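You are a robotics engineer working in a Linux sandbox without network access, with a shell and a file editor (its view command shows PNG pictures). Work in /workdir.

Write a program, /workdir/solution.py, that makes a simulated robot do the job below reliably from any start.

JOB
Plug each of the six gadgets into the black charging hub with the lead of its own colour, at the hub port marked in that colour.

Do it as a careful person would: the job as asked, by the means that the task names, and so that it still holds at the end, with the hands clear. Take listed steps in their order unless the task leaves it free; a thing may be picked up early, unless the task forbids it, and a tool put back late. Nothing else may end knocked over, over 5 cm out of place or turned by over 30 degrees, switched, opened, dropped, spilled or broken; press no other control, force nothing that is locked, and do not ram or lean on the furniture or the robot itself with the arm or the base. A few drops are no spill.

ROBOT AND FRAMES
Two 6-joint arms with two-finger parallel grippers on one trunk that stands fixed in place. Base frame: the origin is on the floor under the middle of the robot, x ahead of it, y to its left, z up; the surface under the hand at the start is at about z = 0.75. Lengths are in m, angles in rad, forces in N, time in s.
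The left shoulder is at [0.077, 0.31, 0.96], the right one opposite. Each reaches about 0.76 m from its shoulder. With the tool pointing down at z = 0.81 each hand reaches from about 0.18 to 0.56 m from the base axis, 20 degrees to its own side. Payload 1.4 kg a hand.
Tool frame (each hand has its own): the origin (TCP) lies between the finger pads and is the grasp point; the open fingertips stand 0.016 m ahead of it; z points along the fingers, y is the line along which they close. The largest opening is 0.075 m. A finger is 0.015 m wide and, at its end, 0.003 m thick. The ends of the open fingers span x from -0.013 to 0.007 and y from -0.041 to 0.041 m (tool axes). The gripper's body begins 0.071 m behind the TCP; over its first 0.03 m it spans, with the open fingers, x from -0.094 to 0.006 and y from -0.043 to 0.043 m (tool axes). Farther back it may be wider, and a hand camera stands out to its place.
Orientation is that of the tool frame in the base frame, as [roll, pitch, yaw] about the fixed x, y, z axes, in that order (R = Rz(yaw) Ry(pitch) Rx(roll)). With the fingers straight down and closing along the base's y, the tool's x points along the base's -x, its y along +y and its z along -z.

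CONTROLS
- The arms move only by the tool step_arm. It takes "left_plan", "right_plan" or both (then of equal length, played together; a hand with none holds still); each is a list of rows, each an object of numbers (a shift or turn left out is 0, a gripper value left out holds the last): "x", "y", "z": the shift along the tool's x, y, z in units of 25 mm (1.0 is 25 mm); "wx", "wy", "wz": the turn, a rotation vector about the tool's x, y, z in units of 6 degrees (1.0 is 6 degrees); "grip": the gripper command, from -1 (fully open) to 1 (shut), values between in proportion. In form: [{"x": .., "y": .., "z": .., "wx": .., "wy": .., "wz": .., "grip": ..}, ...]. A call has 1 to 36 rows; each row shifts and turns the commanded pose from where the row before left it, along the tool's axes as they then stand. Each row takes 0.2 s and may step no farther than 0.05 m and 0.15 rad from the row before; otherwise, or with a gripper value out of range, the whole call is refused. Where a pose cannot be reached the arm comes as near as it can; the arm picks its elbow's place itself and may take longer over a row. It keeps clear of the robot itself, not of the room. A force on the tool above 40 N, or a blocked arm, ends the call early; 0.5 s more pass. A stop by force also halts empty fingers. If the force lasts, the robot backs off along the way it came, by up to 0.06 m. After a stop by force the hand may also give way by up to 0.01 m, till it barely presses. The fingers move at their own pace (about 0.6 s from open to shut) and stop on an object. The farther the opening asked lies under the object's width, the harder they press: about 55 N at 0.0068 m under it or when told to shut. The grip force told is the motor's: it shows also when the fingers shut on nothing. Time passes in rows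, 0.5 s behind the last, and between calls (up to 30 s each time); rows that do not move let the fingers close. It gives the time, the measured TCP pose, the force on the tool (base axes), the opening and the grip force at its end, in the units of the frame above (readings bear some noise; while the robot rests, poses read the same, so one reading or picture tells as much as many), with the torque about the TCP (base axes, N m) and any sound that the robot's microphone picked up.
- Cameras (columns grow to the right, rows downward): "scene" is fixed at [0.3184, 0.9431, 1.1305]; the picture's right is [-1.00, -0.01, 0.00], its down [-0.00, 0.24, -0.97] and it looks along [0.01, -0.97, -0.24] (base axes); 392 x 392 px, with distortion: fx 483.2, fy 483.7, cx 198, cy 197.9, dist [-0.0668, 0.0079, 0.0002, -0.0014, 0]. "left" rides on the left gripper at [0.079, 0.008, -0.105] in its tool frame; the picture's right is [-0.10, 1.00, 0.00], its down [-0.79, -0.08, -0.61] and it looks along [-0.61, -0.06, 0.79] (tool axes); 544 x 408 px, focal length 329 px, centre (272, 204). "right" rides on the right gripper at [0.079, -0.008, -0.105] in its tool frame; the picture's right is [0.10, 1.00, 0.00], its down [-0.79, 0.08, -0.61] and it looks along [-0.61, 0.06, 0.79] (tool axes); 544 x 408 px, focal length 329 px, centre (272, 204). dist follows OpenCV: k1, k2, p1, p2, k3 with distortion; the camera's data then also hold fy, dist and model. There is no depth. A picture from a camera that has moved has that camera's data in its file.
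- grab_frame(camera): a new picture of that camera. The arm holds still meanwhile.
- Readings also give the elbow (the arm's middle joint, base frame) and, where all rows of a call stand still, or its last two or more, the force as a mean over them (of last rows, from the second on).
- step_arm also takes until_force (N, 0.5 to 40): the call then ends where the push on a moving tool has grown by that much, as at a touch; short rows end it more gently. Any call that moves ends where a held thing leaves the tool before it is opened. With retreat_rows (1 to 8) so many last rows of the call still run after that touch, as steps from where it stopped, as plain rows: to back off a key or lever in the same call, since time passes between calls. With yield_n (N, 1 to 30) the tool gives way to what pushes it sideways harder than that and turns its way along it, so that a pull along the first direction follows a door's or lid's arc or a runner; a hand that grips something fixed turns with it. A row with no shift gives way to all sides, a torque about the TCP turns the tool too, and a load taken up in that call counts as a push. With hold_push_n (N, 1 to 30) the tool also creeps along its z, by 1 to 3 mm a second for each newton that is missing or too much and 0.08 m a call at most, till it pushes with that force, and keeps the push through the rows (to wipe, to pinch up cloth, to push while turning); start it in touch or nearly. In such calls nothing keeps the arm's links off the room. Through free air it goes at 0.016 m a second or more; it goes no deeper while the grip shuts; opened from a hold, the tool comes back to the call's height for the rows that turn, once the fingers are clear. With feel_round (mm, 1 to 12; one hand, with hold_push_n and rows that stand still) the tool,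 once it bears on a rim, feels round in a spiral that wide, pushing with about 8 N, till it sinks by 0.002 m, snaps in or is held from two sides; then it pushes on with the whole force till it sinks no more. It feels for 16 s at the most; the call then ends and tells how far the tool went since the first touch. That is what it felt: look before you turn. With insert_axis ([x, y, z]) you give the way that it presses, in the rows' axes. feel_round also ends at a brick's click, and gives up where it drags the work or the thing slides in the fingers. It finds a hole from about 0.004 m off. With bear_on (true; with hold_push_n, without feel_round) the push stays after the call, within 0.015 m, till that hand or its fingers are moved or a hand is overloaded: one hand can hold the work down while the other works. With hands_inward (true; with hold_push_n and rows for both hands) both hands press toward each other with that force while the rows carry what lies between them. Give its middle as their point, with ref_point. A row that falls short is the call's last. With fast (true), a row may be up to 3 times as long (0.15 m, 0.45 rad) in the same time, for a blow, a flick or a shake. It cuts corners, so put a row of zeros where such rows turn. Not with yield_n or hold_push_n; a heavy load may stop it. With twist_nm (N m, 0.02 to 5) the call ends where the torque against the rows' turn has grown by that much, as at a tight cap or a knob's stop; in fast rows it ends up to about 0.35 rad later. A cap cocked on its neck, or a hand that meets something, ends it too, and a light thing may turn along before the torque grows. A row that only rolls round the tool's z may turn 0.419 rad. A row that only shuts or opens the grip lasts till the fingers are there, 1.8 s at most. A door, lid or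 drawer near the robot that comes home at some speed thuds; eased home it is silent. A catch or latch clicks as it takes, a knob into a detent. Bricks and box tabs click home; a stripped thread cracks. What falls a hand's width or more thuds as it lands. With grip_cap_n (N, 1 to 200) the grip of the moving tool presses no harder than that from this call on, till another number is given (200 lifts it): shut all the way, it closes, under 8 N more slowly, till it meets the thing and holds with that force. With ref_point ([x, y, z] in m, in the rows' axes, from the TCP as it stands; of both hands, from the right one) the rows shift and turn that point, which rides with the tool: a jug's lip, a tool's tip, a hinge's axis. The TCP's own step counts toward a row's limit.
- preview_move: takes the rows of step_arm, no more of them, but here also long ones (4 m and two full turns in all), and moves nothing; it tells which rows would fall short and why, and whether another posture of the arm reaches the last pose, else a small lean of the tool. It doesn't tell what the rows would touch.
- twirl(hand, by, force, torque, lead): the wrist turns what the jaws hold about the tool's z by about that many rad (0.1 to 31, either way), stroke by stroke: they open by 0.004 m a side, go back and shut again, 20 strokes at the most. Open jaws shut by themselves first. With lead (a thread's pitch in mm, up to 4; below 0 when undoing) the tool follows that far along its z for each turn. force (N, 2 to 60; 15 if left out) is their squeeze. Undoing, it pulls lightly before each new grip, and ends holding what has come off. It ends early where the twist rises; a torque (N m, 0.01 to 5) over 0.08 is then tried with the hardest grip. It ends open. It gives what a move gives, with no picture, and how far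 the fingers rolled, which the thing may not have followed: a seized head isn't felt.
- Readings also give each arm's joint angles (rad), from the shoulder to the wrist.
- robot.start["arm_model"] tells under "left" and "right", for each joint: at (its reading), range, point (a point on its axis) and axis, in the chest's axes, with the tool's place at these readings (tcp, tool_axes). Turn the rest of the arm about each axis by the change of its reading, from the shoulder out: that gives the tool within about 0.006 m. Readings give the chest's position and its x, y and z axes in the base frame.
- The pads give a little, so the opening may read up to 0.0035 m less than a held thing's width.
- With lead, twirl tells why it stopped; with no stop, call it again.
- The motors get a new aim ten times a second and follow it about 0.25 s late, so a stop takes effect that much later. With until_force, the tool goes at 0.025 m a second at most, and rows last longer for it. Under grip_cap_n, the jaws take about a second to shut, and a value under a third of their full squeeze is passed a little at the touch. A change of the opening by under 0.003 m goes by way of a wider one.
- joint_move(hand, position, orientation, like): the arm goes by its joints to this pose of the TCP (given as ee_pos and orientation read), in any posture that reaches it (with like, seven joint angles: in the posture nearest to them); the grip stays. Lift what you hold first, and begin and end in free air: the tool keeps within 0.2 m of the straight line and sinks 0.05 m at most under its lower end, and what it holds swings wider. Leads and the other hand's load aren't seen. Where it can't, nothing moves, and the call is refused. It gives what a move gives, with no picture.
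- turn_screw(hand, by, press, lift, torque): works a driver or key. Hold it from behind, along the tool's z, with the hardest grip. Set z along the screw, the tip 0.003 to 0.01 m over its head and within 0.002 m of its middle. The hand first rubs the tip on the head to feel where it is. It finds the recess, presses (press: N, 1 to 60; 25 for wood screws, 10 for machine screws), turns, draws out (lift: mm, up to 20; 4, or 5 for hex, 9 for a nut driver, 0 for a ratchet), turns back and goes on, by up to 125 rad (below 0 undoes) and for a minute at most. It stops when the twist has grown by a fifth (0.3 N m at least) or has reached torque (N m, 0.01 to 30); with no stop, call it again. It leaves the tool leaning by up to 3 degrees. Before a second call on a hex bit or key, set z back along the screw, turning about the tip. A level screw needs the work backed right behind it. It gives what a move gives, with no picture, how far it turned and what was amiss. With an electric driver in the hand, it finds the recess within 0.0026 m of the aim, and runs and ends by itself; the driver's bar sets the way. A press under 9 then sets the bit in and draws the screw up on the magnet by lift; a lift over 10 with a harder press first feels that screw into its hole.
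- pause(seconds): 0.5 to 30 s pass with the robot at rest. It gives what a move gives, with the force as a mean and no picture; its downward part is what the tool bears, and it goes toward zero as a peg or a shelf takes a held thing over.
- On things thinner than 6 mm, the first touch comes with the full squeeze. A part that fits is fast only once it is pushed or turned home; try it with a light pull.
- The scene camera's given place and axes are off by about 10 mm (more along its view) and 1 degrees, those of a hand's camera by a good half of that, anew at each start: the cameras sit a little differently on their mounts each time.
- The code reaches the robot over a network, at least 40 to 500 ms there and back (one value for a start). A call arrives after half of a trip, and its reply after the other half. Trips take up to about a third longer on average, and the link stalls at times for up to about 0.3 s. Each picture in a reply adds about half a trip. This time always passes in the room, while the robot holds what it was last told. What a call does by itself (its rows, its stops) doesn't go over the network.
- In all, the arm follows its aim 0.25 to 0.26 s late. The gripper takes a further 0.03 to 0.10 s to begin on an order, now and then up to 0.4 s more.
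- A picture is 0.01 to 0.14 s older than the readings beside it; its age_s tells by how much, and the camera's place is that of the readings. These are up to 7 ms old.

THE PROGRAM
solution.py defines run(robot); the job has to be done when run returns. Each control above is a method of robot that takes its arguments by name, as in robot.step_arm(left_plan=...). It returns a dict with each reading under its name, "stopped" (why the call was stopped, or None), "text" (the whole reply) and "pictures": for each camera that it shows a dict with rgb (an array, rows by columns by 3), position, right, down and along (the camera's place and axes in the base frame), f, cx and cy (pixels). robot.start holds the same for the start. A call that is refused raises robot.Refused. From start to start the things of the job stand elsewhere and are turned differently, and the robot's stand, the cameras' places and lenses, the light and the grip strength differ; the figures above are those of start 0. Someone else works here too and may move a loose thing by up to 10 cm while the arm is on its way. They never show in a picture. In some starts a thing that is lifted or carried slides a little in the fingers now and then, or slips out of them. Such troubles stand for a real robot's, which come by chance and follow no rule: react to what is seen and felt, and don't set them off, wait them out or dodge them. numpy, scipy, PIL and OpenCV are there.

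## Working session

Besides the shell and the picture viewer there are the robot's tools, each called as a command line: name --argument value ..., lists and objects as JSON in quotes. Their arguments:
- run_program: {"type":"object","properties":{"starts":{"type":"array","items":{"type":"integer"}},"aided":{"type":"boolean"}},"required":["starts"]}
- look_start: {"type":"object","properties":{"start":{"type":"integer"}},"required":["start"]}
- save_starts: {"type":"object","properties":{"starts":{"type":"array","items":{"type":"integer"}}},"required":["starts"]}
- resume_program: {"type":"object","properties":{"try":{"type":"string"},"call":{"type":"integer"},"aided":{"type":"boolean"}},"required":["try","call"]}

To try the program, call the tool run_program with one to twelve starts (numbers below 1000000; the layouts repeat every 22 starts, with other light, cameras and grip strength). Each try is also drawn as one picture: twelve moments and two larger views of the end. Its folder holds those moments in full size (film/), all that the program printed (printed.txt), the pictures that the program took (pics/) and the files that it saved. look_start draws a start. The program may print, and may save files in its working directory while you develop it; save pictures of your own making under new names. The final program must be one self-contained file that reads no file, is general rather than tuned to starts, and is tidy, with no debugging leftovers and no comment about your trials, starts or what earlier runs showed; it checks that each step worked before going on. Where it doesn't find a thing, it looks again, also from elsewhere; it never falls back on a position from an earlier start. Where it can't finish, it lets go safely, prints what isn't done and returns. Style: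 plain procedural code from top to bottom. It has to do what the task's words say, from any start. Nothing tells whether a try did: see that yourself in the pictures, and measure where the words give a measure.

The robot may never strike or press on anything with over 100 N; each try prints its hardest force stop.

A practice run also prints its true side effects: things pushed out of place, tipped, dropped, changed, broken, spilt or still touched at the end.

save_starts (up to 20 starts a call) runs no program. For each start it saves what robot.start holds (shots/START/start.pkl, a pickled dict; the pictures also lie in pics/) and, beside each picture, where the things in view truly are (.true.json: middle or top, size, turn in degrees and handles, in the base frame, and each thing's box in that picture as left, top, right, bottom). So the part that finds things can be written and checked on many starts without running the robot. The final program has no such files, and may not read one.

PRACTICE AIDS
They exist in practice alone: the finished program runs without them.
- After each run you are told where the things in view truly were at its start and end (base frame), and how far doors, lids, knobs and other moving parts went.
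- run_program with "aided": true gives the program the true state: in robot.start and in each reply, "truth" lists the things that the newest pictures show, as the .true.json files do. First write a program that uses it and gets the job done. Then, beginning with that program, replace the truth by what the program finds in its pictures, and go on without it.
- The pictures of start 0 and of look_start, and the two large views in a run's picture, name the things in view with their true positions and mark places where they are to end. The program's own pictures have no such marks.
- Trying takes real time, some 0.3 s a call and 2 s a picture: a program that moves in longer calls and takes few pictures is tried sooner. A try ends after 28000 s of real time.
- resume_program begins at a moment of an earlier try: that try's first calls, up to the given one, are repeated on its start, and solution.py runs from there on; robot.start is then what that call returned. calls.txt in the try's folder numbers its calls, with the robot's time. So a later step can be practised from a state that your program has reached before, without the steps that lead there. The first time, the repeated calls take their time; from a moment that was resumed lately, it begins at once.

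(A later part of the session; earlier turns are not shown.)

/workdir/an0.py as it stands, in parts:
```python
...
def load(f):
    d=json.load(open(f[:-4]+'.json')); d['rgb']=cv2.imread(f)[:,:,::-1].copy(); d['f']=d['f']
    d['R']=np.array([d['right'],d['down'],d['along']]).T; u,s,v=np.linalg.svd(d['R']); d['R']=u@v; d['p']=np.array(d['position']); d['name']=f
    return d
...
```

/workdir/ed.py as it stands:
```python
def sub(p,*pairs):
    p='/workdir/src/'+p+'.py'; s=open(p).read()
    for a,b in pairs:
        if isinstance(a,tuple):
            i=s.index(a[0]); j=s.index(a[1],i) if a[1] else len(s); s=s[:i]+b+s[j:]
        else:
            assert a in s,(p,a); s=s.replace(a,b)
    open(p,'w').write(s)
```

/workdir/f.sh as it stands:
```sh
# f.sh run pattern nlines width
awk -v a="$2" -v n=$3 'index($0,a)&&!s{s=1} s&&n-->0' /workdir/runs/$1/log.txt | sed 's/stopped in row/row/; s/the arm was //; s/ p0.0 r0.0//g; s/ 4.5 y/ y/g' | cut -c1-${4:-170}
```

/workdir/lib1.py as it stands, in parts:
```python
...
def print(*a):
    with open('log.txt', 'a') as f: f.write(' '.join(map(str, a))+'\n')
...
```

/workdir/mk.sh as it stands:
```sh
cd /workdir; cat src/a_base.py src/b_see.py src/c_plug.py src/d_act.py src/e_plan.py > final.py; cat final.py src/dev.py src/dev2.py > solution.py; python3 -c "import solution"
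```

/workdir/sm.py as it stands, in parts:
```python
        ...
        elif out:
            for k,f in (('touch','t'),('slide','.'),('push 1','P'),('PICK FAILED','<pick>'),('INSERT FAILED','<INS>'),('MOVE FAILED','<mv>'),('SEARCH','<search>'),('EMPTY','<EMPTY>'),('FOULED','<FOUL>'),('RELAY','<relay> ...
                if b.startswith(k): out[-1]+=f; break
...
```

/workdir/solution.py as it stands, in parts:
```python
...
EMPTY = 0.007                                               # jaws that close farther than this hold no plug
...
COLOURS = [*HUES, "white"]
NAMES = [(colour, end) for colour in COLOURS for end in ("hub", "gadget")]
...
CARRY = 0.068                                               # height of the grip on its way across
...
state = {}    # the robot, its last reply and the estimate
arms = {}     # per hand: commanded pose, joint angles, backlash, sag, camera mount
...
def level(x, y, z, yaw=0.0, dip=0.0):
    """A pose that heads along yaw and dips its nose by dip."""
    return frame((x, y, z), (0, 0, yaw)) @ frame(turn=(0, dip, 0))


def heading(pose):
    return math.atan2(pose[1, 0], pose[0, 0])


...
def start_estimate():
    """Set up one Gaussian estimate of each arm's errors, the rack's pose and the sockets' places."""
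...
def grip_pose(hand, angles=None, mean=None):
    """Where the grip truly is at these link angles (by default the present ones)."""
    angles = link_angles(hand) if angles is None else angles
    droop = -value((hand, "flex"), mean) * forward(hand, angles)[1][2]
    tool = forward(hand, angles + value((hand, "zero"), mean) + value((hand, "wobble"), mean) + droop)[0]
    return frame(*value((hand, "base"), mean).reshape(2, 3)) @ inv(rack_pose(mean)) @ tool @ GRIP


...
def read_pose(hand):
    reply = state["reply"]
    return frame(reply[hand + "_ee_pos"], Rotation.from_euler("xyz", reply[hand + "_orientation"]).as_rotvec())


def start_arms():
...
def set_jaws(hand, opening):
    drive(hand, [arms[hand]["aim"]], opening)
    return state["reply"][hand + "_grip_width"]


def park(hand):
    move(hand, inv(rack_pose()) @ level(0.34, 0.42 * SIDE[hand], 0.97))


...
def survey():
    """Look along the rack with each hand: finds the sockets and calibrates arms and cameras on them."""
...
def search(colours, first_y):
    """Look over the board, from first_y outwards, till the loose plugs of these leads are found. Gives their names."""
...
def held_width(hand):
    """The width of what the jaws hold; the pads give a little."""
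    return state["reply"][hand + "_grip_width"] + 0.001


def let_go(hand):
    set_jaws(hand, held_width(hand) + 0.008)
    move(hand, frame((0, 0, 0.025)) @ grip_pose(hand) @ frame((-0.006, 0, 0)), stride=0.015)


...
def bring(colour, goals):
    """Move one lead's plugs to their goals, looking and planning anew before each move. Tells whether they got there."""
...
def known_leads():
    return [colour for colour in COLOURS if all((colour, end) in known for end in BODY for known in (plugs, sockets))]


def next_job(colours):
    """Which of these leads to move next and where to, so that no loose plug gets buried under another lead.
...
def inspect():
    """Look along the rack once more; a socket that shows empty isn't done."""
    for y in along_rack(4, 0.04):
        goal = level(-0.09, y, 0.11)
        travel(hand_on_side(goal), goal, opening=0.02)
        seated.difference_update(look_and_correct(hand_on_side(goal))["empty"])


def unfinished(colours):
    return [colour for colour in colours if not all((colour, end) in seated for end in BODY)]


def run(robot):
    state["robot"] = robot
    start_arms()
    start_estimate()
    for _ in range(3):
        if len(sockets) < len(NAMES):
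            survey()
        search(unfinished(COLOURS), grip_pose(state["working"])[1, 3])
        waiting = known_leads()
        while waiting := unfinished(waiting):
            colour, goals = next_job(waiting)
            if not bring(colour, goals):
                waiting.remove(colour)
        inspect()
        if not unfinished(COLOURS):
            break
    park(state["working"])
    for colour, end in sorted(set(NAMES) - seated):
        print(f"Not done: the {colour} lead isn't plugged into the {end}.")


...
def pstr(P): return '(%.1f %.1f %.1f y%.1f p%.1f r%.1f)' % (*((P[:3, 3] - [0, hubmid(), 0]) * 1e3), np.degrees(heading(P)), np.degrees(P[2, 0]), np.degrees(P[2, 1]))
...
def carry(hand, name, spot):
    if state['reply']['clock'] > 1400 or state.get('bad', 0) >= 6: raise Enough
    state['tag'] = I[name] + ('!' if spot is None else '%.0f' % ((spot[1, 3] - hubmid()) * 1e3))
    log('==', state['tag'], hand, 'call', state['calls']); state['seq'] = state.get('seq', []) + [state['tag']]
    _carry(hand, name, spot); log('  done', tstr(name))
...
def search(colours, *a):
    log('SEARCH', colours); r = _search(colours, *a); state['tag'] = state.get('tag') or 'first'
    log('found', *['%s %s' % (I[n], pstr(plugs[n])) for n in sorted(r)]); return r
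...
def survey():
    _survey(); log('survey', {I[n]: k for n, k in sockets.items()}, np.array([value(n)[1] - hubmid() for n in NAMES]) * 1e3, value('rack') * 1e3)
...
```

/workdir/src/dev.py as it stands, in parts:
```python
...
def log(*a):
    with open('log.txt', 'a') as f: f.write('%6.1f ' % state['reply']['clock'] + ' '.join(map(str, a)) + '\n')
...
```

run_program --starts '[133,134,139,147,153,136,138,141,146,152,132,135]' --aided true

```text
start 133: the program ran to its end; ended at 889 s after 488 calls; force stops 0; side effects: none; picture: runs/020_start133/film.png
truly, at the start (base frame, m): blue lead middle [0.307, -0.114, 0.766]; blue usb plug middle [0.421, -0.136, 0.768], turned -89.0 degrees; blue small plug middle [0.42, -0.086, 0.768], turned -89.0 degrees; red lead middle [0.312, -0.334, 0.766]; red usb plug middle [0.427, -0.356, 0.768], turned -89.0 degrees; red small plug middle [0.424, -0.306, 0.768], turned -89.0 degrees; green lead middle [0.298, 0.216, 0.766]; green usb plug middle [0.413, 0.194, 0.768], turned -89.0 degrees; green small plug middle [0.412, 0.244, 0.768], turned -89.0 degrees; yellow lead middle [0.304, -0.004, 0.766]; yellow usb plug middle [0.417, 0.024, 0.768], turned -89.0 degrees; yellow small plug middle [0.417, -0.026, 0.768], turned -89.0 degrees; purple lead middle [0.301, 0.106, 0.766]; purple usb plug middle [0.414, 0.134, 0.768], turned -89.0 degrees; purple small plug middle [0.416, 0.084, 0.768], turned -89.0 degrees; white lead middle [0.309, -0.224, 0.766]
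truly, at the end (base frame, m): blue lead middle [0.372, 0.118, 0.786]; blue usb plug middle [0.469, -0.005, 0.801], turned -89.0 degrees; blue small plug middle [0.462, 0.245, 0.801], turned -89.0 degrees; red lead middle [0.358, 0.098, 0.781]; red usb plug middle [0.468, 0.028, 0.801], turned -89.0 degrees; red small plug middle [0.463, 0.171, 0.801], turned -88.0 degrees; green lead middle [0.362, 0.011, 0.782]; green usb plug middle [0.471, -0.071, 0.801], turned -89.0 degrees; green small plug middle [0.466, 0.096, 0.801], turned -89.0 degrees; yellow lead middle [0.365, -0.125, 0.782]; yellow usb plug middle [0.47, -0.038, 0.801], turned -88.0 degrees; yellow small plug middle [0.472, -0.204, 0.801], turned -89.0 degrees; purple lead middle [0.365, -0.211, 0.782]; purple usb plug middle [0.473, -0.137, 0.801], turned -88.0 degrees; purple small plug middle [0.476, -0.28, 0.801], turned -89.0 degrees; white lead middle [0.381, -0.232, 0.782]
21 moves

start 134: the program ran to its end; ended at 852 s after 523 calls; force stops 0; side effects: none; picture: runs/020_start134/film.png
truly, at the start (base frame, m): blue lead middle [0.303, -0.125, 0.766]; blue usb plug middle [0.418, -0.146, 0.768], turned -88.0 degrees; blue small plug middle [0.417, -0.096, 0.768], turned -88.0 degrees; red lead middle [0.311, -0.345, 0.766]; red usb plug middle [0.426, -0.366, 0.768], turned -88.0 degrees; red small plug middle [0.423, -0.316, 0.768], turned -88.0 degrees; green lead middle [0.292, 0.205, 0.766]; green usb plug middle [0.407, 0.184, 0.768], turned -88.0 degrees; green small plug middle [0.406, 0.233, 0.768], turned -88.0 degrees; yellow lead middle [0.299, -0.015, 0.766]; yellow usb plug middle [0.413, 0.014, 0.768], turned -88.0 degrees; yellow small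 plug middle [0.413, -0.036, 0.768], turned -88.0 degrees; purple lead middle [0.296, 0.095, 0.766]; purple usb plug middle [0.409, 0.124, 0.768], turned -88.0 degrees; purple small plug middle [0.411, 0.074, 0.768], turned -88.0 degrees; white lead middle [0.307, -0.235, 0.766]
truly, at the end (base frame, m): blue lead middle [0.366, 0.106, 0.786]; blue usb plug middle [0.465, -0.015, 0.801], turned -88.0 degrees; blue small plug middle [0.456, 0.234, 0.801], turned -88.0 degrees; red lead middle [0.353, 0.086, 0.781]; red usb plug middle [0.464, 0.018, 0.801], turned -88.0 degrees; red small plug middle [0.457, 0.161, 0.801], turned -88.0 degrees; green lead middle [0.357, -0.001, 0.782]; green usb plug middle [0.467, -0.081, 0.801], turned -88.0 degrees; green small plug middle [0.46, 0.086, 0.801], turned -88.0 degrees; yellow lead middle [0.362, -0.136, 0.782]; yellow usb plug middle [0.466, -0.048, 0.801], turned -88.0 degrees; yellow small plug middle [0.47, -0.214, 0.801], turned -88.0 degrees; purple lead middle [0.363, -0.222, 0.782]; purple usb plug middle [0.47, -0.147, 0.801], turned -88.0 degrees; purple small plug middle [0.474, -0.29, 0.801], turned -89.0 degrees; white lead middle [0.379, -0.242, 0.782]
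22 moves

start 139: the program ran to its end; ended at 778 s after 504 calls; force stops 0; side effects: none; picture: runs/020_start139/film.png
truly, at the start (base frame, m): blue lead middle [0.293, -0.116, 0.766]; blue usb plug middle [0.407, -0.141, 0.768], turned -90.0 degrees; blue small plug middle [0.407, -0.091, 0.768], turned -90.0 degrees; red lead middle [0.294, -0.337, 0.766]; red usb plug middle [0.408, -0.361, 0.768], turned -90.0 degrees; red small plug middle [0.407, -0.311, 0.768], turned -90.0 degrees; green lead middle [0.292, 0.214, 0.766]; green usb plug middle [0.406, 0.189, 0.768], turned -90.0 degrees; green small plug middle [0.406, 0.239, 0.768], turned -90.0 degrees; yellow lead middle [0.292, -0.006, 0.766]; yellow usb plug middle [0.407, 0.019, 0.768], turned -90.0 degrees; yellow small plug middle [0.406, -0.031, 0.768], turned -90.0 degrees; purple lead middle [0.292, 0.104, 0.766]; purple usb plug middle [0.406, 0.129, 0.768], turned -90.0 degrees; purple small plug middle [0.407, 0.079, 0.768], turned -90.0 degrees; white lead middle [0.293, -0.226, 0.766]
truly, at the end (base frame, m): blue lead middle [0.363, 0.114, 0.786]; blue usb plug middle [0.458, -0.011, 0.8], turned -90.0 degrees; blue small plug middle [0.457, 0.239, 0.801], turned -90.0 degrees; red lead middle [0.348, 0.094, 0.781]; red usb plug middle [0.456, 0.022, 0.801], turned -91.0 degrees; red small plug middle [0.456, 0.164, 0.801], turned -90.0 degrees; green lead middle [0.35, 0.006, 0.781]; green usb plug middle [0.458, -0.077, 0.8], turned -90.0 degrees; green small plug middle [0.456, 0.09, 0.801], turned -90.0 degrees; yellow lead middle [0.351, -0.129, 0.782]; yellow usb plug middle [0.458, -0.045, 0.801], turned -89.0 degrees; yellow small plug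 middle [0.457, -0.21, 0.801], turned -90.0 degrees; purple lead middle [0.349, -0.214, 0.782]; purple usb plug middle [0.458, -0.143, 0.801], turned -89.0 degrees; purple small plug middle [0.458, -0.285, 0.801], turned -90.0 degrees; white lead middle [0.364, -0.239, 0.782]
22 moves

start 147: the program ran to its end; ended at 868 s after 491 calls; force stops 0; side effects: none; picture: runs/020_start147/film.png
truly, at the start (base frame, m): blue lead middle [0.366, -0.108, 0.766]; blue usb plug middle [0.479, -0.138, 0.768], turned -93.0 degrees; blue small plug middle [0.481, -0.088, 0.768], turned -93.0 degrees; red lead middle [0.356, -0.328, 0.766]; red usb plug middle [0.469, -0.358, 0.768], turned -93.0 degrees; red small plug middle [0.47, -0.308, 0.768], turned -93.0 degrees; green lead middle [0.38, 0.222, 0.766]; green usb plug middle [0.493, 0.192, 0.768], turned -93.0 degrees; green small plug middle [0.496, 0.242, 0.768], turned -93.0 degrees; yellow lead middle [0.37, 0.002, 0.766]; yellow usb plug middle [0.486, 0.022, 0.768], turned -93.0 degrees; yellow small plug middle [0.482, -0.028, 0.768], turned -93.0 degrees; purple lead middle [0.375, 0.112, 0.766]; purple usb plug middle [0.491, 0.132, 0.768], turned -93.0 degrees; purple small plug middle [0.489, 0.082, 0.768], turned -93.0 degrees; white lead middle [0.36, -0.218, 0.766]
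truly, at the end (base frame, m): blue lead middle [0.446, 0.118, 0.786]; blue usb plug middle [0.535, -0.011, 0.8], turned -93.0 degrees; blue small plug middle [0.545, 0.239, 0.801], turned -93.0 degrees; red lead middle [0.431, 0.099, 0.781]; red usb plug middle [0.537, 0.022, 0.801], turned -93.0 degrees; red small plug middle [0.541, 0.165, 0.801], turned -93.0 degrees; green lead middle [0.43, 0.012, 0.782]; green usb plug middle [0.532, -0.077, 0.801], turned -93.0 degrees; green small plug middle [0.54, 0.09, 0.801], turned -92.0 degrees; yellow lead middle [0.423, -0.123, 0.782]; yellow usb plug middle [0.534, -0.044, 0.801], turned -92.0 degrees; yellow small plug middle [0.525, -0.209, 0.801], turned -94.0 degrees; purple lead middle [0.417, -0.208, 0.782]; purple usb plug middle [0.529, -0.143, 0.801], turned -92.0 degrees; purple small plug middle [0.523, -0.285, 0.801], turned -93.0 degrees; white lead middle [0.431, -0.23, 0.782]
22 moves

start 153: the program ran to its end; ended at 810 s after 530 calls; force stops 0; side effects: none; picture: runs/020_start153/film.png
truly, at the start (base frame, m): blue lead middle [0.358, -0.126, 0.766]; blue usb plug middle [0.473, -0.147, 0.768], turned -88.0 degrees; blue small plug middle [0.471, -0.097, 0.768], turned -88.0 degrees; red lead middle [0.364, -0.346, 0.766]; red usb plug middle [0.48, -0.367, 0.768], turned -88.0 degrees; red small plug middle [0.477, -0.317, 0.768], turned -88.0 degrees; green lead middle [0.348, 0.204, 0.766]; green usb plug middle [0.463, 0.183, 0.768], turned -88.0 degrees; green small plug middle [0.461, 0.233, 0.768], turned -88.0 degrees; yellow lead middle [0.354, -0.016, 0.766]; yellow usb plug middle [0.468, 0.013, 0.768], turned -88.0 degrees; yellow small plug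 middle [0.468, -0.037, 0.768], turned -88.0 degrees; purple lead middle [0.351, 0.094, 0.766]; purple usb plug middle [0.464, 0.123, 0.768], turned -88.0 degrees; purple small plug middle [0.466, 0.073, 0.768], turned -88.0 degrees; white lead middle [0.361, -0.236, 0.766]
truly, at the end (base frame, m): blue lead middle [0.422, 0.107, 0.786]; blue usb plug middle [0.52, -0.016, 0.8], turned -89.0 degrees; blue small plug middle [0.512, 0.235, 0.801], turned -89.0 degrees; red lead middle [0.408, 0.086, 0.781]; red usb plug middle [0.519, 0.017, 0.801], turned -88.0 degrees; red small plug middle [0.513, 0.159, 0.801], turned -88.0 degrees; green lead middle [0.413, -0.001, 0.782]; green usb plug middle [0.522, -0.082, 0.801], turned -88.0 degrees; green small plug middle [0.516, 0.085, 0.801], turned -88.0 degrees; yellow lead middle [0.416, -0.137, 0.783]; yellow usb plug middle [0.521, -0.049, 0.801], turned -88.0 degrees; yellow small plug middle [0.524, -0.216, 0.801], turned -88.0 degrees; purple lead middle [0.417, -0.222, 0.783]; purple usb plug middle [0.524, -0.148, 0.801], turned -88.0 degrees; purple small plug middle [0.528, -0.29, 0.801], turned -89.0 degrees; white lead middle [0.433, -0.244, 0.782]
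23 moves

start 136: the program ran to its end; ended at 859 s after 518 calls; force stops 0; side effects: none; picture: runs/020_start136/film.png
truly, at the start (base frame, m): blue lead middle [0.339, -0.019, 0.766]; blue usb plug middle [0.453, -0.041, 0.768], turned -89.0 degrees; blue small plug middle [0.453, 0.009, 0.768], turned -89.0 degrees; red lead middle [0.344, -0.239, 0.766]; red usb plug middle [0.459, -0.261, 0.768], turned -89.0 degrees; red small plug middle [0.456, -0.211, 0.768], turned -89.0 degrees; green lead middle [0.331, 0.311, 0.766]; green usb plug middle [0.446, 0.289, 0.768], turned -89.0 degrees; green small plug middle [0.445, 0.339, 0.768], turned -89.0 degrees; yellow lead middle [0.336, 0.091, 0.766]; yellow usb plug middle [0.45, 0.119, 0.768], turned -89.0 degrees; yellow small plug middle [0.45, 0.069, 0.768], turned -89.0 degrees; purple lead middle [0.333, 0.201, 0.766]; purple usb plug middle [0.447, 0.229, 0.768], turned -89.0 degrees; purple small plug middle [0.449, 0.179, 0.768], turned -89.0 degrees; white lead middle [0.341, -0.129, 0.766]
truly, at the end (base frame, m): blue lead middle [0.404, 0.213, 0.786]; blue usb plug middle [0.502, 0.089, 0.801], turned -89.0 degrees; blue small plug middle [0.495, 0.34, 0.801], turned -89.0 degrees; red lead middle [0.39, 0.192, 0.781]; red usb plug middle [0.501, 0.123, 0.8], turned -89.0 degrees; red small plug middle [0.496, 0.265, 0.801], turned -89.0 degrees; green lead middle [0.394, 0.106, 0.782]; green usb plug middle [0.502, 0.024, 0.801], turned -91.0 degrees; green small plug middle [0.499, 0.19, 0.801], turned -89.0 degrees; yellow lead middle [0.397, -0.03, 0.783]; yellow usb plug middle [0.502, 0.056, 0.801], turned -89.0 degrees; yellow small plug middle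 [0.505, -0.11, 0.801], turned -89.0 degrees; purple lead middle [0.397, -0.116, 0.782]; purple usb plug middle [0.505, -0.043, 0.801], turned -89.0 degrees; purple small plug middle [0.507, -0.185, 0.801], turned -89.0 degrees; white lead middle [0.413, -0.137, 0.782]
22 moves

start 138: the program ran to its end; ended at 956 s after 516 calls; force stops 0; side effects: none; picture: runs/020_start138/film.png
truly, at the start (base frame, m): blue lead middle [0.31, 0.026, 0.766]; blue usb plug middle [0.424, 0.002, 0.768], turned -90.0 degrees; blue small plug middle [0.424, 0.052, 0.768], turned -90.0 degrees; red lead middle [0.311, -0.194, 0.766]; red usb plug middle [0.425, -0.218, 0.768], turned -90.0 degrees; red small plug middle [0.424, -0.168, 0.768], turned -90.0 degrees; green lead middle [0.307, 0.356, 0.766]; green usb plug middle [0.422, 0.332, 0.768], turned -90.0 degrees; green small plug middle [0.422, 0.382, 0.768], turned -90.0 degrees; yellow lead middle [0.309, 0.136, 0.766]; yellow usb plug middle [0.423, 0.162, 0.768], turned -90.0 degrees; yellow small plug middle [0.422, 0.112, 0.768], turned -90.0 degrees; purple lead middle [0.308, 0.246, 0.766]; purple usb plug middle [0.422, 0.272, 0.768], turned -90.0 degrees; purple small plug middle [0.423, 0.222, 0.768], turned -90.0 degrees; white lead middle [0.31, -0.084, 0.766]
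truly, at the end (base frame, m): blue lead middle [0.379, 0.257, 0.785]; blue usb plug middle [0.474, 0.132, 0.8], turned -90.0 degrees; blue small plug middle [0.472, 0.384, 0.801], turned -90.0 degrees; red lead middle [0.364, 0.236, 0.781]; red usb plug middle [0.473, 0.165, 0.8], turned -90.0 degrees; red small plug middle [0.471, 0.307, 0.801], turned -89.0 degrees; green lead middle [0.367, 0.149, 0.781]; green usb plug middle [0.475, 0.066, 0.801], turned -90.0 degrees; green small plug middle [0.473, 0.233, 0.801], turned -90.0 degrees; yellow lead middle [0.368, 0.014, 0.782]; yellow usb plug middle [0.474, 0.099, 0.801], turned -89.0 degrees; yellow small plug middle [0.474, -0.067, 0.801], turned -90.0 degrees; purple lead middle [0.367, -0.071, 0.782]; purple usb plug middle [0.475, 0.0, 0.801], turned -90.0 degrees; purple small plug middle [0.476, -0.142, 0.801], turned -90.0 degrees; white lead middle [0.381, -0.093, 0.782]
22 moves

start 141: the program ran to its end; ended at 854 s after 526 calls; force stops 0; side effects: none; picture: runs/020_start141/film.png
truly, at the start (base frame, m): blue lead middle [0.343, 0.038, 0.766]; blue usb plug middle [0.457, 0.016, 0.768], turned -89.0 degrees; blue small plug middle [0.456, 0.066, 0.768], turned -89.0 degrees; red lead middle [0.348, -0.182, 0.766]; red usb plug middle [0.463, -0.204, 0.768], turned -89.0 degrees; red small plug middle [0.46, -0.154, 0.768], turned -89.0 degrees; green lead middle [0.335, 0.368, 0.766]; green usb plug middle [0.449, 0.346, 0.768], turned -89.0 degrees; green small plug middle [0.449, 0.396, 0.768], turned -89.0 degrees; yellow lead middle [0.34, 0.148, 0.766]; yellow usb plug middle [0.454, 0.176, 0.768], turned -89.0 degrees; yellow small plug middle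 [0.453, 0.126, 0.768], turned -89.0 degrees; purple lead middle [0.337, 0.258, 0.766]; purple usb plug middle [0.451, 0.286, 0.768], turned -89.0 degrees; purple small plug middle [0.452, 0.236, 0.768], turned -89.0 degrees; white lead middle [0.345, -0.072, 0.766]
truly, at the end (base frame, m): blue lead middle [0.408, 0.27, 0.785]; blue usb plug middle [0.504, 0.146, 0.8], turned -88.0 degrees; blue small plug middle [0.499, 0.397, 0.801], turned -89.0 degrees; red lead middle [0.394, 0.249, 0.781]; red usb plug middle [0.504, 0.179, 0.8], turned -89.0 degrees; red small plug middle [0.5, 0.322, 0.801], turned -89.0 degrees; green lead middle [0.397, 0.162, 0.781]; green usb plug middle [0.506, 0.081, 0.801], turned -90.0 degrees; green small plug middle [0.502, 0.246, 0.801], turned -88.0 degrees; yellow lead middle [0.401, 0.027, 0.782]; yellow usb plug middle [0.506, 0.113, 0.801], turned -88.0 degrees; yellow small plug middle [0.508, -0.052, 0.801], turned -89.0 degrees; purple lead middle [0.401, -0.059, 0.782]; purple usb plug middle [0.508, 0.015, 0.801], turned -88.0 degrees; purple small plug middle [0.511, -0.128, 0.801], turned -89.0 degrees; white lead middle [0.417, -0.079, 0.782]
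21 moves

start 146: the program ran to its end; ended at 802 s after 526 calls; force stops 0; side effects: none; picture: runs/020_start146/film.png
truly, at the start (base frame, m): blue lead middle [0.301, 0.033, 0.766]; blue usb plug middle [0.416, 0.011, 0.768], turned -89.0 degrees; blue small plug middle [0.415, 0.061, 0.768], turned -89.0 degrees; red lead middle [0.306, -0.187, 0.766]; red usb plug middle [0.421, -0.209, 0.768], turned -89.0 degrees; red small plug middle [0.419, -0.159, 0.768], turned -89.0 degrees; green lead middle [0.293, 0.363, 0.766]; green usb plug middle [0.408, 0.34, 0.768], turned -89.0 degrees; green small plug middle [0.407, 0.39, 0.768], turned -89.0 degrees; yellow lead middle [0.298, 0.143, 0.766]; yellow usb plug middle [0.412, 0.17, 0.768], turned -89.0 degrees; yellow small plug middle [0.412, 0.12, 0.768], turned -89.0 degrees; purple lead middle [0.296, 0.253, 0.766]; purple usb plug middle [0.41, 0.28, 0.768], turned -89.0 degrees; purple small plug middle [0.411, 0.23, 0.768], turned -89.0 degrees; white lead middle [0.304, -0.077, 0.766]
truly, at the end (base frame, m): blue lead middle [0.367, 0.265, 0.785]; blue usb plug middle [0.464, 0.141, 0.8], turned -89.0 degrees; blue small plug middle [0.457, 0.393, 0.801], turned -89.0 degrees; red lead middle [0.353, 0.244, 0.781]; red usb plug middle [0.463, 0.174, 0.8], turned -89.0 degrees; red small plug middle [0.458, 0.317, 0.801], turned -88.0 degrees; green lead middle [0.357, 0.157, 0.781]; green small plug middle [0.461, 0.242, 0.801], turned -89.0 degrees; yellow lead middle [0.36, 0.022, 0.782]; purple lead middle [0.36, -0.064, 0.782]; purple small plug middle [0.47, -0.133, 0.801], turned -89.0 degrees; white lead middle [0.375, -0.085, 0.782]; white small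 plug middle [0.47, -0.208, 0.801], turned -89.0 degrees; blue battery pack middle [0.509, 0.394, 0.799], turned -89.0 degrees; red speaker middle [0.511, 0.318, 0.807], turned -89.0 degrees; folded teal t-shirt middle [0.505, -0.498, 0.781], turned -89.0 degrees
22 moves

start 152: the program ran to its end; ended at 796 s after 496 calls; force stops 0; side effects: none; picture: runs/020_start152/film.png
truly, at the start (base frame, m): blue lead middle [0.312, -0.076, 0.766]; blue usb plug middle [0.427, -0.095, 0.768], turned -87.0 degrees; blue small plug middle [0.425, -0.045, 0.768], turned -87.0 degrees; red lead middle [0.324, -0.296, 0.766]; red usb plug middle [0.44, -0.315, 0.768], turned -87.0 degrees; red small plug middle [0.435, -0.265, 0.768], turned -87.0 degrees; green lead middle [0.293, 0.253, 0.766]; green usb plug middle [0.409, 0.234, 0.768], turned -87.0 degrees; green small plug middle [0.406, 0.284, 0.768], turned -87.0 degrees; yellow lead middle [0.305, 0.033, 0.766]; yellow usb plug middle [0.418, 0.065, 0.768], turned -87.0 degrees; yellow small plug middle [0.42, 0.015, 0.768], turned -87.0 degrees; purple lead middle [0.299, 0.143, 0.766]; purple usb plug middle [0.412, 0.175, 0.768], turned -87.0 degrees; purple small plug middle [0.415, 0.125, 0.768], turned -87.0 degrees; white lead middle [0.318, -0.186, 0.766]
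truly, at the end (base frame, m): blue lead middle [0.37, 0.157, 0.785]; blue usb plug middle [0.471, 0.037, 0.8], turned -87.0 degrees; blue small plug middle [0.456, 0.288, 0.801], turned -87.0 degrees; red lead middle [0.356, 0.137, 0.781]; red usb plug middle [0.468, 0.07, 0.8], turned -88.0 degrees; red small plug middle [0.459, 0.213, 0.801], turned -87.0 degrees; green lead middle [0.363, 0.049, 0.782]; green small plug middle [0.464, 0.139, 0.801], turned -87.0 degrees; yellow lead middle [0.371, -0.086, 0.782]; yellow small plug middle [0.481, -0.162, 0.801], turned -87.0 degrees; purple lead middle [0.373, -0.171, 0.782]; purple small plug middle [0.485, -0.237, 0.801], turned -87.0 degrees; white lead middle [0.39, -0.192, 0.782]; white small plug middle [0.488, -0.312, 0.801], turned -87.0 degrees; blue battery pack middle [0.508, 0.291, 0.799], turned -87.0 degrees; white fan middle [0.542, -0.309, 0.826], turned -87.0 degrees
22 moves

start 132: the program ran to its end; ended at 788 s after 516 calls; force stops 0; side effects: none; picture: runs/020_start132/film.png
truly, at the start (base frame, m): blue lead middle [0.338, -0.072, 0.766]; blue usb plug middle [0.452, -0.096, 0.768], turned -89.0 degrees; blue small plug middle [0.452, -0.046, 0.768], turned -89.0 degrees; red lead middle [0.34, -0.293, 0.766]; red usb plug middle [0.454, -0.316, 0.768], turned -89.0 degrees; red small plug middle [0.453, -0.266, 0.768], turned -89.0 degrees; green lead middle [0.335, 0.257, 0.766]; green usb plug middle [0.449, 0.234, 0.768], turned -89.0 degrees; green small plug middle [0.449, 0.284, 0.768], turned -89.0 degrees; yellow lead middle [0.337, 0.037, 0.766]; yellow usb plug middle [0.451, 0.064, 0.768], turned -89.0 degrees; yellow small plug middle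 [0.45, 0.014, 0.768], turned -89.0 degrees; purple lead middle [0.335, 0.147, 0.766]; purple usb plug middle [0.45, 0.174, 0.768], turned -89.0 degrees; purple small plug middle [0.45, 0.124, 0.768], turned -89.0 degrees; white lead middle [0.339, -0.183, 0.766]
truly, at the end (base frame, m): blue lead middle [0.406, 0.158, 0.786]; blue usb plug middle [0.502, 0.034, 0.8], turned -89.0 degrees; blue small plug middle [0.499, 0.283, 0.801], turned -90.0 degrees; red lead middle [0.392, 0.138, 0.781]; red usb plug middle [0.501, 0.067, 0.801], turned -90.0 degrees; red small plug middle [0.499, 0.209, 0.801], turned -89.0 degrees; green lead middle [0.395, 0.05, 0.782]; green usb plug middle [0.503, -0.032, 0.801], turned -89.0 degrees; green small plug middle [0.5, 0.135, 0.801], turned -89.0 degrees; yellow lead middle [0.396, -0.083, 0.782]; yellow usb plug middle [0.502, 0.001, 0.801], turned -89.0 degrees; yellow small plug middle [0.502, -0.165, 0.801], turned -92.0 degrees; purple lead middle [0.395, -0.17, 0.782]; purple usb plug middle [0.503, -0.098, 0.801], turned -89.0 degrees; purple small plug middle [0.504, -0.24, 0.801], turned -90.0 degrees; white lead middle [0.411, -0.191, 0.782]
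22 moves

start 135: the program ran to its end; ended at 795 s after 499 calls; force stops 0; side effects: none; picture: runs/020_start135/film.png
truly, at the start (base frame, m): blue lead middle [0.363, 0.041, 0.766]; blue usb plug middle [0.477, 0.016, 0.768], turned -90.0 degrees; blue small plug middle [0.477, 0.066, 0.768], turned -90.0 degrees; red lead middle [0.364, -0.179, 0.766]; red usb plug middle [0.479, -0.204, 0.768], turned -90.0 degrees; red small plug middle [0.477, -0.154, 0.768], turned -90.0 degrees; green lead middle [0.361, 0.371, 0.766]; green usb plug middle [0.476, 0.346, 0.768], turned -90.0 degrees; green small plug middle [0.476, 0.396, 0.768], turned -90.0 degrees; yellow lead middle [0.362, 0.151, 0.766]; yellow usb plug middle [0.477, 0.176, 0.768], turned -90.0 degrees; yellow small plug middle [0.476, 0.126, 0.768], turned -90.0 degrees; purple lead middle [0.362, 0.261, 0.766]; purple usb plug middle [0.476, 0.286, 0.768], turned -90.0 degrees; purple small plug middle [0.476, 0.236, 0.768], turned -90.0 degrees; white lead middle [0.363, -0.069, 0.766]
truly, at the end (base frame, m): blue lead middle [0.433, 0.271, 0.786]; blue usb plug middle [0.527, 0.146, 0.8], turned -90.0 degrees; blue small plug middle [0.526, 0.397, 0.801], turned -90.0 degrees; red lead middle [0.418, 0.25, 0.781]; red usb plug middle [0.527, 0.179, 0.801], turned -90.0 degrees; red small plug middle [0.525, 0.321, 0.801], turned -89.0 degrees; green lead middle [0.421, 0.163, 0.782]; green usb plug middle [0.528, 0.08, 0.801], turned -90.0 degrees; green small plug middle [0.526, 0.246, 0.801], turned -90.0 degrees; yellow lead middle [0.422, 0.028, 0.783]; yellow usb plug middle [0.528, 0.113, 0.801], turned -89.0 degrees; yellow small plug middle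 [0.528, -0.054, 0.801], turned -90.0 degrees; purple lead middle [0.42, -0.058, 0.782]; purple usb plug middle [0.529, 0.014, 0.801], turned -89.0 degrees; purple small plug middle [0.528, -0.129, 0.801], turned -90.0 degrees; white lead middle [0.435, -0.078, 0.782]
22 moves
```

```bash
cd /workdir && python3 sm.py 34 runs/020_*; cat runs/020_*/printed.txt | sort | uniq -c
```

```text
020_start132 768.8 22 [12 ('Ws', 6)]  l:Ps5 l:Pu55 l:Gu115 l:Gs! l:Bs240 l:Bu205 l:Bs! l:Bu264 r:Rs-26 r:Ru-61 l:Rs! l:Ru189 r:Wu! r:Ws! r:Ps-116 r:Pu! r:Ps! r:Ys! l:Yu! tttPP r:Gu! tttPP l:Ru! l:Bu! 
020_start133 865.0 21 [12 ('Ws', 4)]  r:Ps0 l:Pu55 l:Gu115 l:Gs! l:Bs240 l:Bu205 l:Bs! l:Bu265 r:Rs-35 r:Ru-70 l:Rs! l:Ru190 r:Wu! r:Ws! r:Ps! r:Pu! r:Ys! r:Yu! r:Gu! l:Ru! l:Bu! 
020_start134 830.8 22 [12 ('Ru', 4)]  r:Ps-0 l:Pu55 l:Gu115 l:Gs! l:Bs240 l:Bu205 l:Bs! l:Bu265 r:Rs-35 r:Ru-70 l:Rs! l:Ru190 r:Wu! r:Ws! r:Ps-115 r:Pu! r:Ps! r:Ys! r:Yu! r:Gu! l:Ru! l:Bu! tttPP 
020_start135 774.3 22 [12 ('Bs', 4)]  l:Ps-1 l:Pu54 l:Gu114 l:Gs! l:Bs239 l:Bu204 l:Bs! l:Bu264 r:Rs-31 r:Ru-66 l:Rs! l:Ru189 l:Wu! r:Ws! l:Ps-115 r:Ps! l:Pu! l:Ys! l:Yu! l:Gu! l:Ru! l:Bu! 
020_start136 838.1 22 [12 ('Bs', 6)]  l:Ps-0 l:Pu55 l:Gu115 l:Gs! l:Bs240 l:Bu205 l:Bs! tPPbP l:Bu265 r:Rs-31 r:Ru-66 l:Rs! l:Ru190 r:Wu! r:Ws! r:Ps-116 l:Pu! tttPP r:Ps! r:Ys! l:Yu! l:Gu! l:Ru! l:Bu! 
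020_start138 932.8 22 [12 ('Bs', 4)]  l:Ps0 l:Pu55 l:Gu115 l:Gs! l:Bs240 l:Bu205 l:Bs! l:Bu265 r:Rs-35 r:Ru-70 l:Rs! l:Ru190 l:Wu! tttP r:Ws! l:Ps-115 l:Pu! r:Ps! r:Ys! l:Yu! l:Gu! l:Ru! l:Bu! 
020_start139 758.1 22 [12 ('Ws', 4)]  r:Ps-0 l:Pu55 l:Gu115 l:Gs! l:Bs240 l:Bu205 l:Bs! l:Bu265 r:Rs-30 r:Ru-65 l:Rs! l:Ru190 r:Wu! r:Ws! r:Ps-115 r:Pu! r:Ps! r:Ys! tPPP r:Yu! r:Gu! l:Ru! l:Bu! 
020_start141 833.4 21 [12 ('Bs', 4)]  l:Ps0 l:Pu55 l:Gu115 l:Gs! l:Bs240 l:Bu205 l:Bs! l:Bu265 r:Rs-35 r:Ru-70 l:Rs! l:Ru190 l:Wu! r:Ws! r:Ps! l:Pu! l:Ys! tttPP l:Yu! ttPP l:Gu! l:Ru! tttPP l:Bu! 
020_start146 782.9 22 [12 ('Bs', 5)]  l:Ps-0 l:Pu55 l:Gu115 l:Gs! l:Bs240 l:Bu205 l:Bs! l:Bu265 r:Rs-35 r:Ru-70 l:Rs! l:Ru190 l:Wu! r:Ws! l:Ps-115 l:Pu! r:Ps! r:Ys! l:Yu! l:Gu! tttPP l:Ru! l:Bu! 
020_start147 845.5 22 [12 ('Ws', 4)]  r:Ps-0 l:Pu55 l:Gu115 l:Gs! l:Bs240 l:Bu205 l:Bs! l:Bu265 r:Rs-35 r:Ru-70 l:Rs! <skew>tP l:Ru190 r:Wu! r:Ws! r:Ps-115 r:Pu! r:Ps! r:Ys! r:Yu! r:Gu! l:Ru! l:Bu! 
020_start152 775.2 22 [12 ('Ws', 5)]  l:Ps5 l:Pu55 l:Gu115 l:Gs! l:Bs240 l:Bu205 l:Bs! l:Bu264 r:Rs-30 r:Ru-65 l:Rs! l:Ru189 r:Wu! r:Ws! r:Ps-115 r:Pu! r:Ps! r:Ys! l:Yu! l:Gu! l:Ru! l:Bu! 
020_start153 790.2 23 [12 ('Ws', 3)]  r:Ps-0 l:Pu55 l:Gu115 l:Gs! l:Bs205 l:Bs240 l:Bu205 l:Bs! l:Bu265 r:Rs-35 r:Ru-70 l:Rs! <skew>tPP l:Ru190 r:Wu! ttPP r:Ws! r:Ps-115 r:Pu! r:Ps! r:Ys! r:Yu! r:Gu! l:Ru! l:Bu! 
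      2 21 moves
      9 22 moves
      1 23 moves
```

View /workdir/runs/020_start153/film.png

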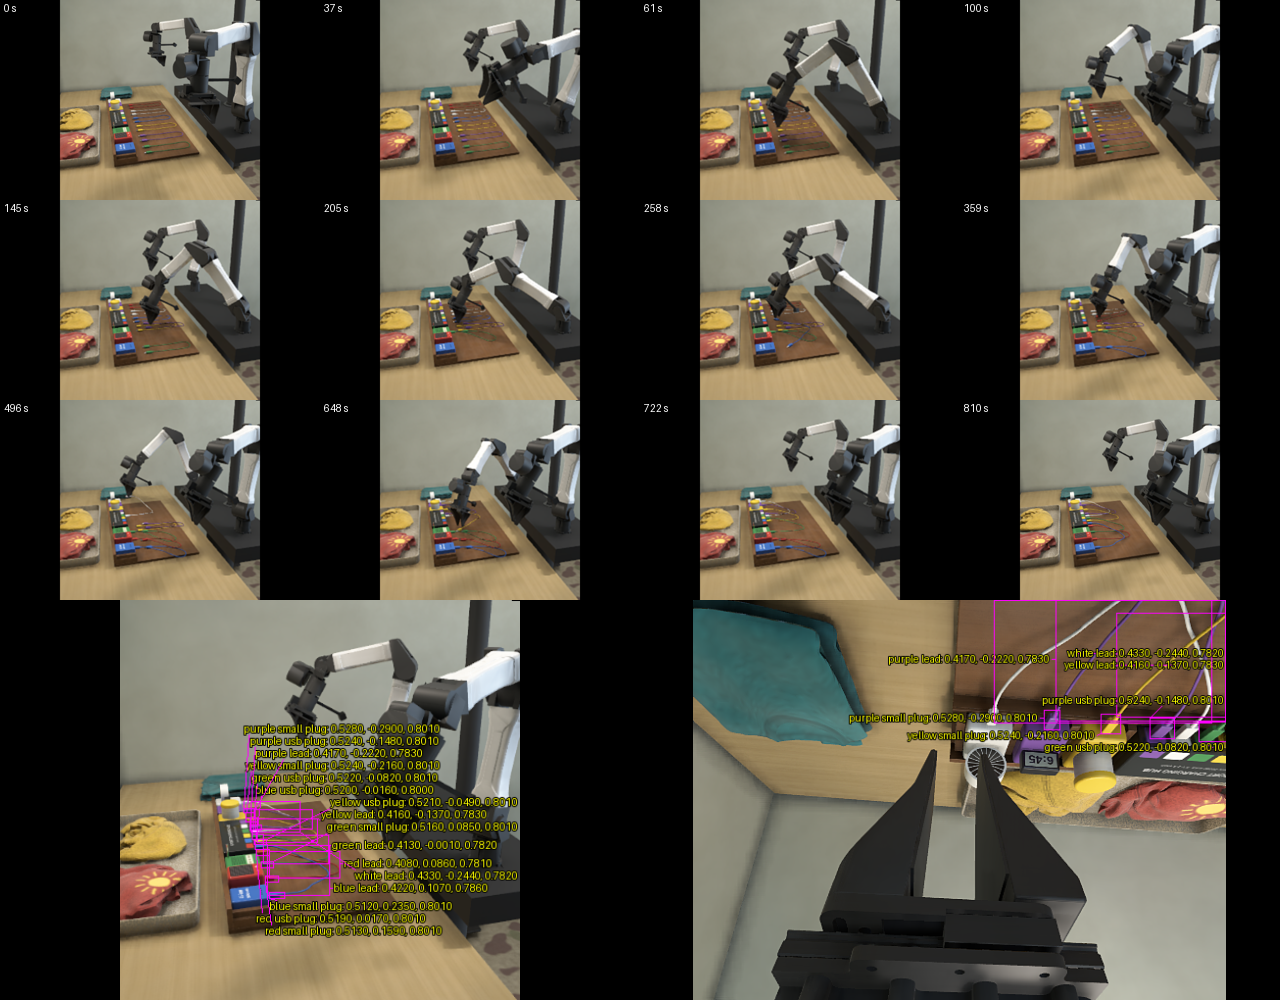

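```bash
cd /workdir && cat > hs.py <<'E'
import sys,pickle,numpy as np
for run in sys.argv[1:]:
    L=pickle.load(open(run+'/log.pkl','rb'))
    o=[]
    for v in L['views']:
        if v.get('held') is not None:
            d=(v['held']-v['guess'])[:3,3]*1e3; o.append('%.0f/%.0f/%.0f'%(d[0],d[2],np.degrees(v['held'][2,0])))
    print(run[5:],*o)
E
python3 hs.py runs/020_*; sh f.sh 020_start132 '== Yu!' 24 150; sh f.sh 020_start141 '== Ys!' 22 150
```

```text
020_start132 0/0/0 0/0/0 -1/-1/-0 -1/2/3 -1/0/1 -0/-0/-1 1/1/-1 -0/0/0 0/-0/-0 -0/-0/-1 -0/0/-1 -0/-0/-1
020_start133 -0/1/0 -0/-0/-1 0/0/-0 -3/1/2 -1/-0/0 1/0/0 -0/-1/-2 -1/1/0 -0/0/-1 -0/-1/-1 0/0/-1 -0/-0/-1
020_start134 -0/0/-0 -1/-0/-0 -0/0/-1 -1/0/2 -1/-1/1 -0/-1/-1 0/0/0 -0/0/0 0/-0/-1 -0/-0/-1 0/0/-1 -0/-1/-1
020_start135 0/0/0 -0/0/0 0/0/-1 -1/1/2 -1/-0/0 0/0/-1 -0/-0/-0 -0/0/0 0/0/0 0/0/-0 -0/-0/-1 0/1/-1
020_start136 0/1/0 -1/1/1 -0/0/-0 -2/1/3 -2/1/0 -1/0/-1 -1/1/-1 0/0/0 -1/-0/-1 -0/0/-1 -1/-0/-2 0/0/-1
020_start138 -0/0/-0 -1/-0/-0 -1/-0/-1 1/-1/2 -1/-0/1 -1/-0/-2 1/1/-1 0/0/-1 -1/-1/-2 2/-2/-2 0/-1/-2 0/0/-1
020_start139 -0/0/-0 -0/-0/-0 -0/-0/-1 -1/0/1 -2/-0/0 -1/-1/-1 -1/0/-2 -1/-0/-0 -1/0/-1 -0/-0/-2 -1/-0/-1 -1/0/-2
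020_start141 -0/0/-1 -1/0/-1 -2/-1/-1 -2/0/1 -1/-0/0 0/0/-1 -2/-2/-2 -1/0/-1 -0/-0/-2 -1/-0/-3 1/-0/-2 1/-0/-2
020_start146 0/1/0 -1/-0/1 -2/-0/-1 -1/0/2 -2/-2/2 -2/-2/0 -0/0/-1 0/0/-0 -1/-0/-1 -1/-1/-2 -0/-0/-2 1/-1/-2
020_start147 0/-0/0 1/-1/1 1/0/-0 -1/1/2 -1/0/1 -1/-1/-1 0/0/-1 0/-0/1 -1/-0/-1 0/0/-1 -0/-0/-1 1/-0/-2
020_start152 0/-0/-0 -1/-0/0 -0/-0/-1 -0/-0/2 -1/-1/1 -1/-1/-2 0/-0/-1 0/-0/-1 0/-1/-1 1/-2/-1 0/-1/-2 1/-2/-2
020_start153 -1/2/-1 -1/1/-1 -0/2/-1 -2/1/5 -1/0/1 0/-1/-1 0/0/0 1/1/0 0/0/-1 1/-1/-1 -1/1/-1 -1/0/-2
 587.8 == Yu! left call 390
 591.2  see 99 ['0.95/0.79'] Yu (-58.7 73.2 y42.9) true (-59.7 71.0 4 y43 t90 h9)
 597.0   picked 0.0147 z 3.2 (-66.7 70.0 27 y43 t90 h9)
 601.9  held 102 w 0.0147 guess [9.  2.5] fit [9.3 2.4] pitch -0.4 (-75.8 19.4 35.1 y0.0 p-0.7 r0.3) true (-79.1 19.1 35 y1 t90 h9) own True 2
 605.0    near [-11.4   0.6   2.8] (-27.1 17.7 41 y-0 t91 h9) 
 607.7    touch [-6.  -0.6  4.7] (-20.1 18.7 42 y1 t91 h10) [0.3, -2.2, -0.6]
 609.5    slide [-4.9  2.5 -3.7] (-21.1 19.7 35 y1 t91 h10) [-2.8, 1.5, 0.6]
 610.9    slide [-4.7  2.3 -6.9] (-21.1 19.7 31 y1 t91 h10) [-0.8, 0.9, 0.0]
 615.0    near [-13.7   3.    3.1] (-29.1 20.7 41 y-0 t90 h10) 
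 617.6    touch [-5.   2.6  1.7] (-21.1 20.7 40 y1 t91 h10) [-1.9, 0.7, 0.2]
 619.0    slide [-4.8  2.5 -0.7] (-21.1 19.7 37 y1 t90 h9) [-2.5, 0.3, 0.6]
 621.0    slide [-4.7  2.5 -8.7] (-21.1 19.7 29 y1 t90 h9) [-0.2, 0.1, 0.6]
 625.1    near [-13.2  -1.4   4.6] (-29.1 15.7 43 y1 t91 h9) 
 627.7    touch [-4.8 -1.   3.3] (-20.1 16.7 41 y1 t91 h10) [-0.1, -0.5, 1.2]
 629.3    slide [-4.4 -1.2 -1.1] (-20.1 15.7 37 y1 t91 h10) [-1.4, 0.3, 0.1]
 631.1    slide [-3.9 -1.4 -2. ] (-19.1 15.6 37 y-0 t91 h9) [-1.2, 0.2, 4.8]
 633.5    push 10.5 [ 2.   0.2 -1. ] (-16.1 16.6 37 y-0 t91 h10) [-9.2, 0.1, 1.9]
 635.5        ['heard: snap']
 635.5    push 12.5 [ 6.9  0.3 -1. ] (-12.1 16.6 37 y1 t92 h11) [-9.5, 0.1, 0.3]
 637.7    ease [ 3.8 -1.2 -1.6] (-12.1 16.6 37 y1 t91 h10) [0.9, 0.0, -0.2]
 640.3   done (-12.1 16.6 37 y1 t91 h10)
 643.2  see 103 ['0.89/0.77'] Gu (-81.8 94.2 y-13.7) true (-84.5 94.2 4 y-13 t90 h9)
 643.2 == Gu! right call 425
 651.3  see 104 ['0.98/0.80'] Gu (-80.2 93.5 y-13.7) true (-84.5 94.2 4 y-13 t90 h9)
 580.4 == Ys! left call 358
 583.2  see 91 ['0.85/0.96', '0.90/0.82'] Ys (-59.9 28.9 y1.3) true (-63.5 30.0 4 y1 t90 h9) Yu (-59.3 80.3 y0.0) true (-62.4 79.0 4 y-0 t90 h9)
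 589.4   picked 0.0112 z 3.7 (-67.5 28.1 26 y1 t90 h9)
 594.2  held 94 w 0.0112 guess [9.3 2.5] fit [8.7 2.8] pitch -0.9 (-75.8 -148.7 34.7 y-0.2 p-1.1 r0.1) true (-80.6 -150.6 32 y-0 t90 h10) own False 0
 597.5    near [-13.8   0.4   2.7] (-29.5 -149.8 39 y-0 t90 h9) 
 600.2    near [-12.2  -2.2   4.6] (-27.6 -152.8 42 y-0 t91 h9) 
 603.0    near [-12.8  -1.    3.3] (-28.6 -151.8 40 y-0 t91 h9) 
 605.5    touch [-2.7 -1.6  3.6] (-19.6 -152.0 40 y-0 t91 h10) [0.2, -0.8, -0.7]
 607.2    slide [-2.3 -2.1 -1.2] (-18.6 -153.0 36 y-0 t90 h9) [-2.5, 1.2, 0.5]
 609.0    slide [-2.3 -1.4 -6. ] (-18.6 -152.0 31 y-0 t91 h9) [-2.5, -1.7, 3.5]
 613.5    near [-12.5  -4.3   5.3] (-28.6 -153.8 42 y-0 t91 h9) 
 616.2    near [-10.4  -3.1   4.7] (-26.6 -152.9 41 y-0 t91 h10) 
 618.8    touch [-2.9 -3.   3. ] (-18.6 -153.0 39 y-0 t91 h10) [0.7, -2.0, -0.4]
 620.4    slide [-2.4 -2.4 -0.2] (-18.6 -153.0 37 y-0 t90 h9) [-2.4, 1.7, 0.1]
 622.3    slide [-2.8 -2.4 -6.4] (-18.6 -153.0 31 y-0 t91 h9) [-1.8, 0.0, 1.2]
 626.5    near [-10.8  -0.2   4.4] (-26.5 -149.9 41 y-0 t91 h10) 
 629.4    near [-12.2  -1.1   4.2] (-28.6 -151.8 41 y-0 t91 h10) 
 632.1    near [-11.6   1.2   4.7] (-27.5 -148.8 41 y-0 t91 h10) 
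 634.6    touch [-3.1  1.1  2.8] (-19.5 -148.0 39 y-0 t91 h9) [0.0, -1.1, -0.6]
 636.2    slide [-2.   1.5  0. ] (-18.5 -149.0 37 y-0 t91 h9) [-2.8, 2.1, -0.7]
 638.1    slide [-1.5  1.3 -0. ] (-18.5 -149.0 37 y-0 t91 h9) [-1.1, -0.4, 3.6]
 640.6    push 10.5 [3.4 3.1 0.9] (-15.5 -149.1 37 y-0 t90 h10) [-9.9, 0.1, 1.2]
```

```bash
cd /workdir && cp -r src src_020 && python3 - <<'E'
from ed import sub
sub('e_plan',(('def run(robot):',None),'''def work():
    for _ in range(3):
        if len(sockets) < len(NAMES):
            survey()
        search(unfinished(COLOURS), grip_pose(state["working"])[1, 3])
        waiting = known_leads()
        while waiting := unfinished(waiting):
            colour, goals = next_job(waiting)
            if not bring(colour, goals):
                waiting.remove(colour)
        inspect()
        if not unfinished(COLOURS):
            break


def run(robot):
    state["robot"] = robot
    start_arms()
    start_estimate()
    try:
        work()
    except robot.Refused as refusal:
        print(f"Stopped, as the robot refused a move: {refusal}")
        arms[state["working"]]["aim"] = read_pose(state["working"])
        let_go(state["working"])
    park(state["working"])
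    for colour, end in sorted(set(NAMES) - seated):
        print(f"Not done: the {colour} lead isn't plugged into the {end}.")
'''))
sub('dev2',("> 1400 or state.get('bad', 0) >= 6","> 2000 or state.get('bad', 0) >= 12"))
open('src/dev3.py','w').write('''
_travel = travel
def travel(hand, goal, opening=None):
    if 'rng' not in state:
        state['rng'] = np.random.default_rng(int(np.asarray(state['robot'].start['pictures']['left']['rgb'], np.int64).sum()))
        state['drops'] = {int(state['rng'].integers(1, 12)), int(state['rng'].integers(13, 23))}
    k = len(state.get('seq', []))
    if opening is None and k in state['drops'] and EMPTY < held_width(hand) < 0.018:
        state['drops'].discard(k)
        a, f = grip_pose(hand), state['rng'].uniform(0.05, 0.95)
        p = a[:3, 3] * (1 - f) + goal[:3, 3] * f
        _travel(hand, level(p[0], p[1], CARRY, heading(a) * (1 - f)))
        log('DROP at', pstr(grip_pose(hand)))
        set_jaws(hand, 0.022); set_jaws(hand, 0)
    return _travel(hand, goal, opening)
''')
E
sed -i "s/('SKEW','<skew>')/('SKEW','<skew>'),('DROP','<DROP>')/" sm.py; sh mk.sh && cat src/dev3.py >> solution.py && python3 -c "import solution"
```

```text
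(no output)
```

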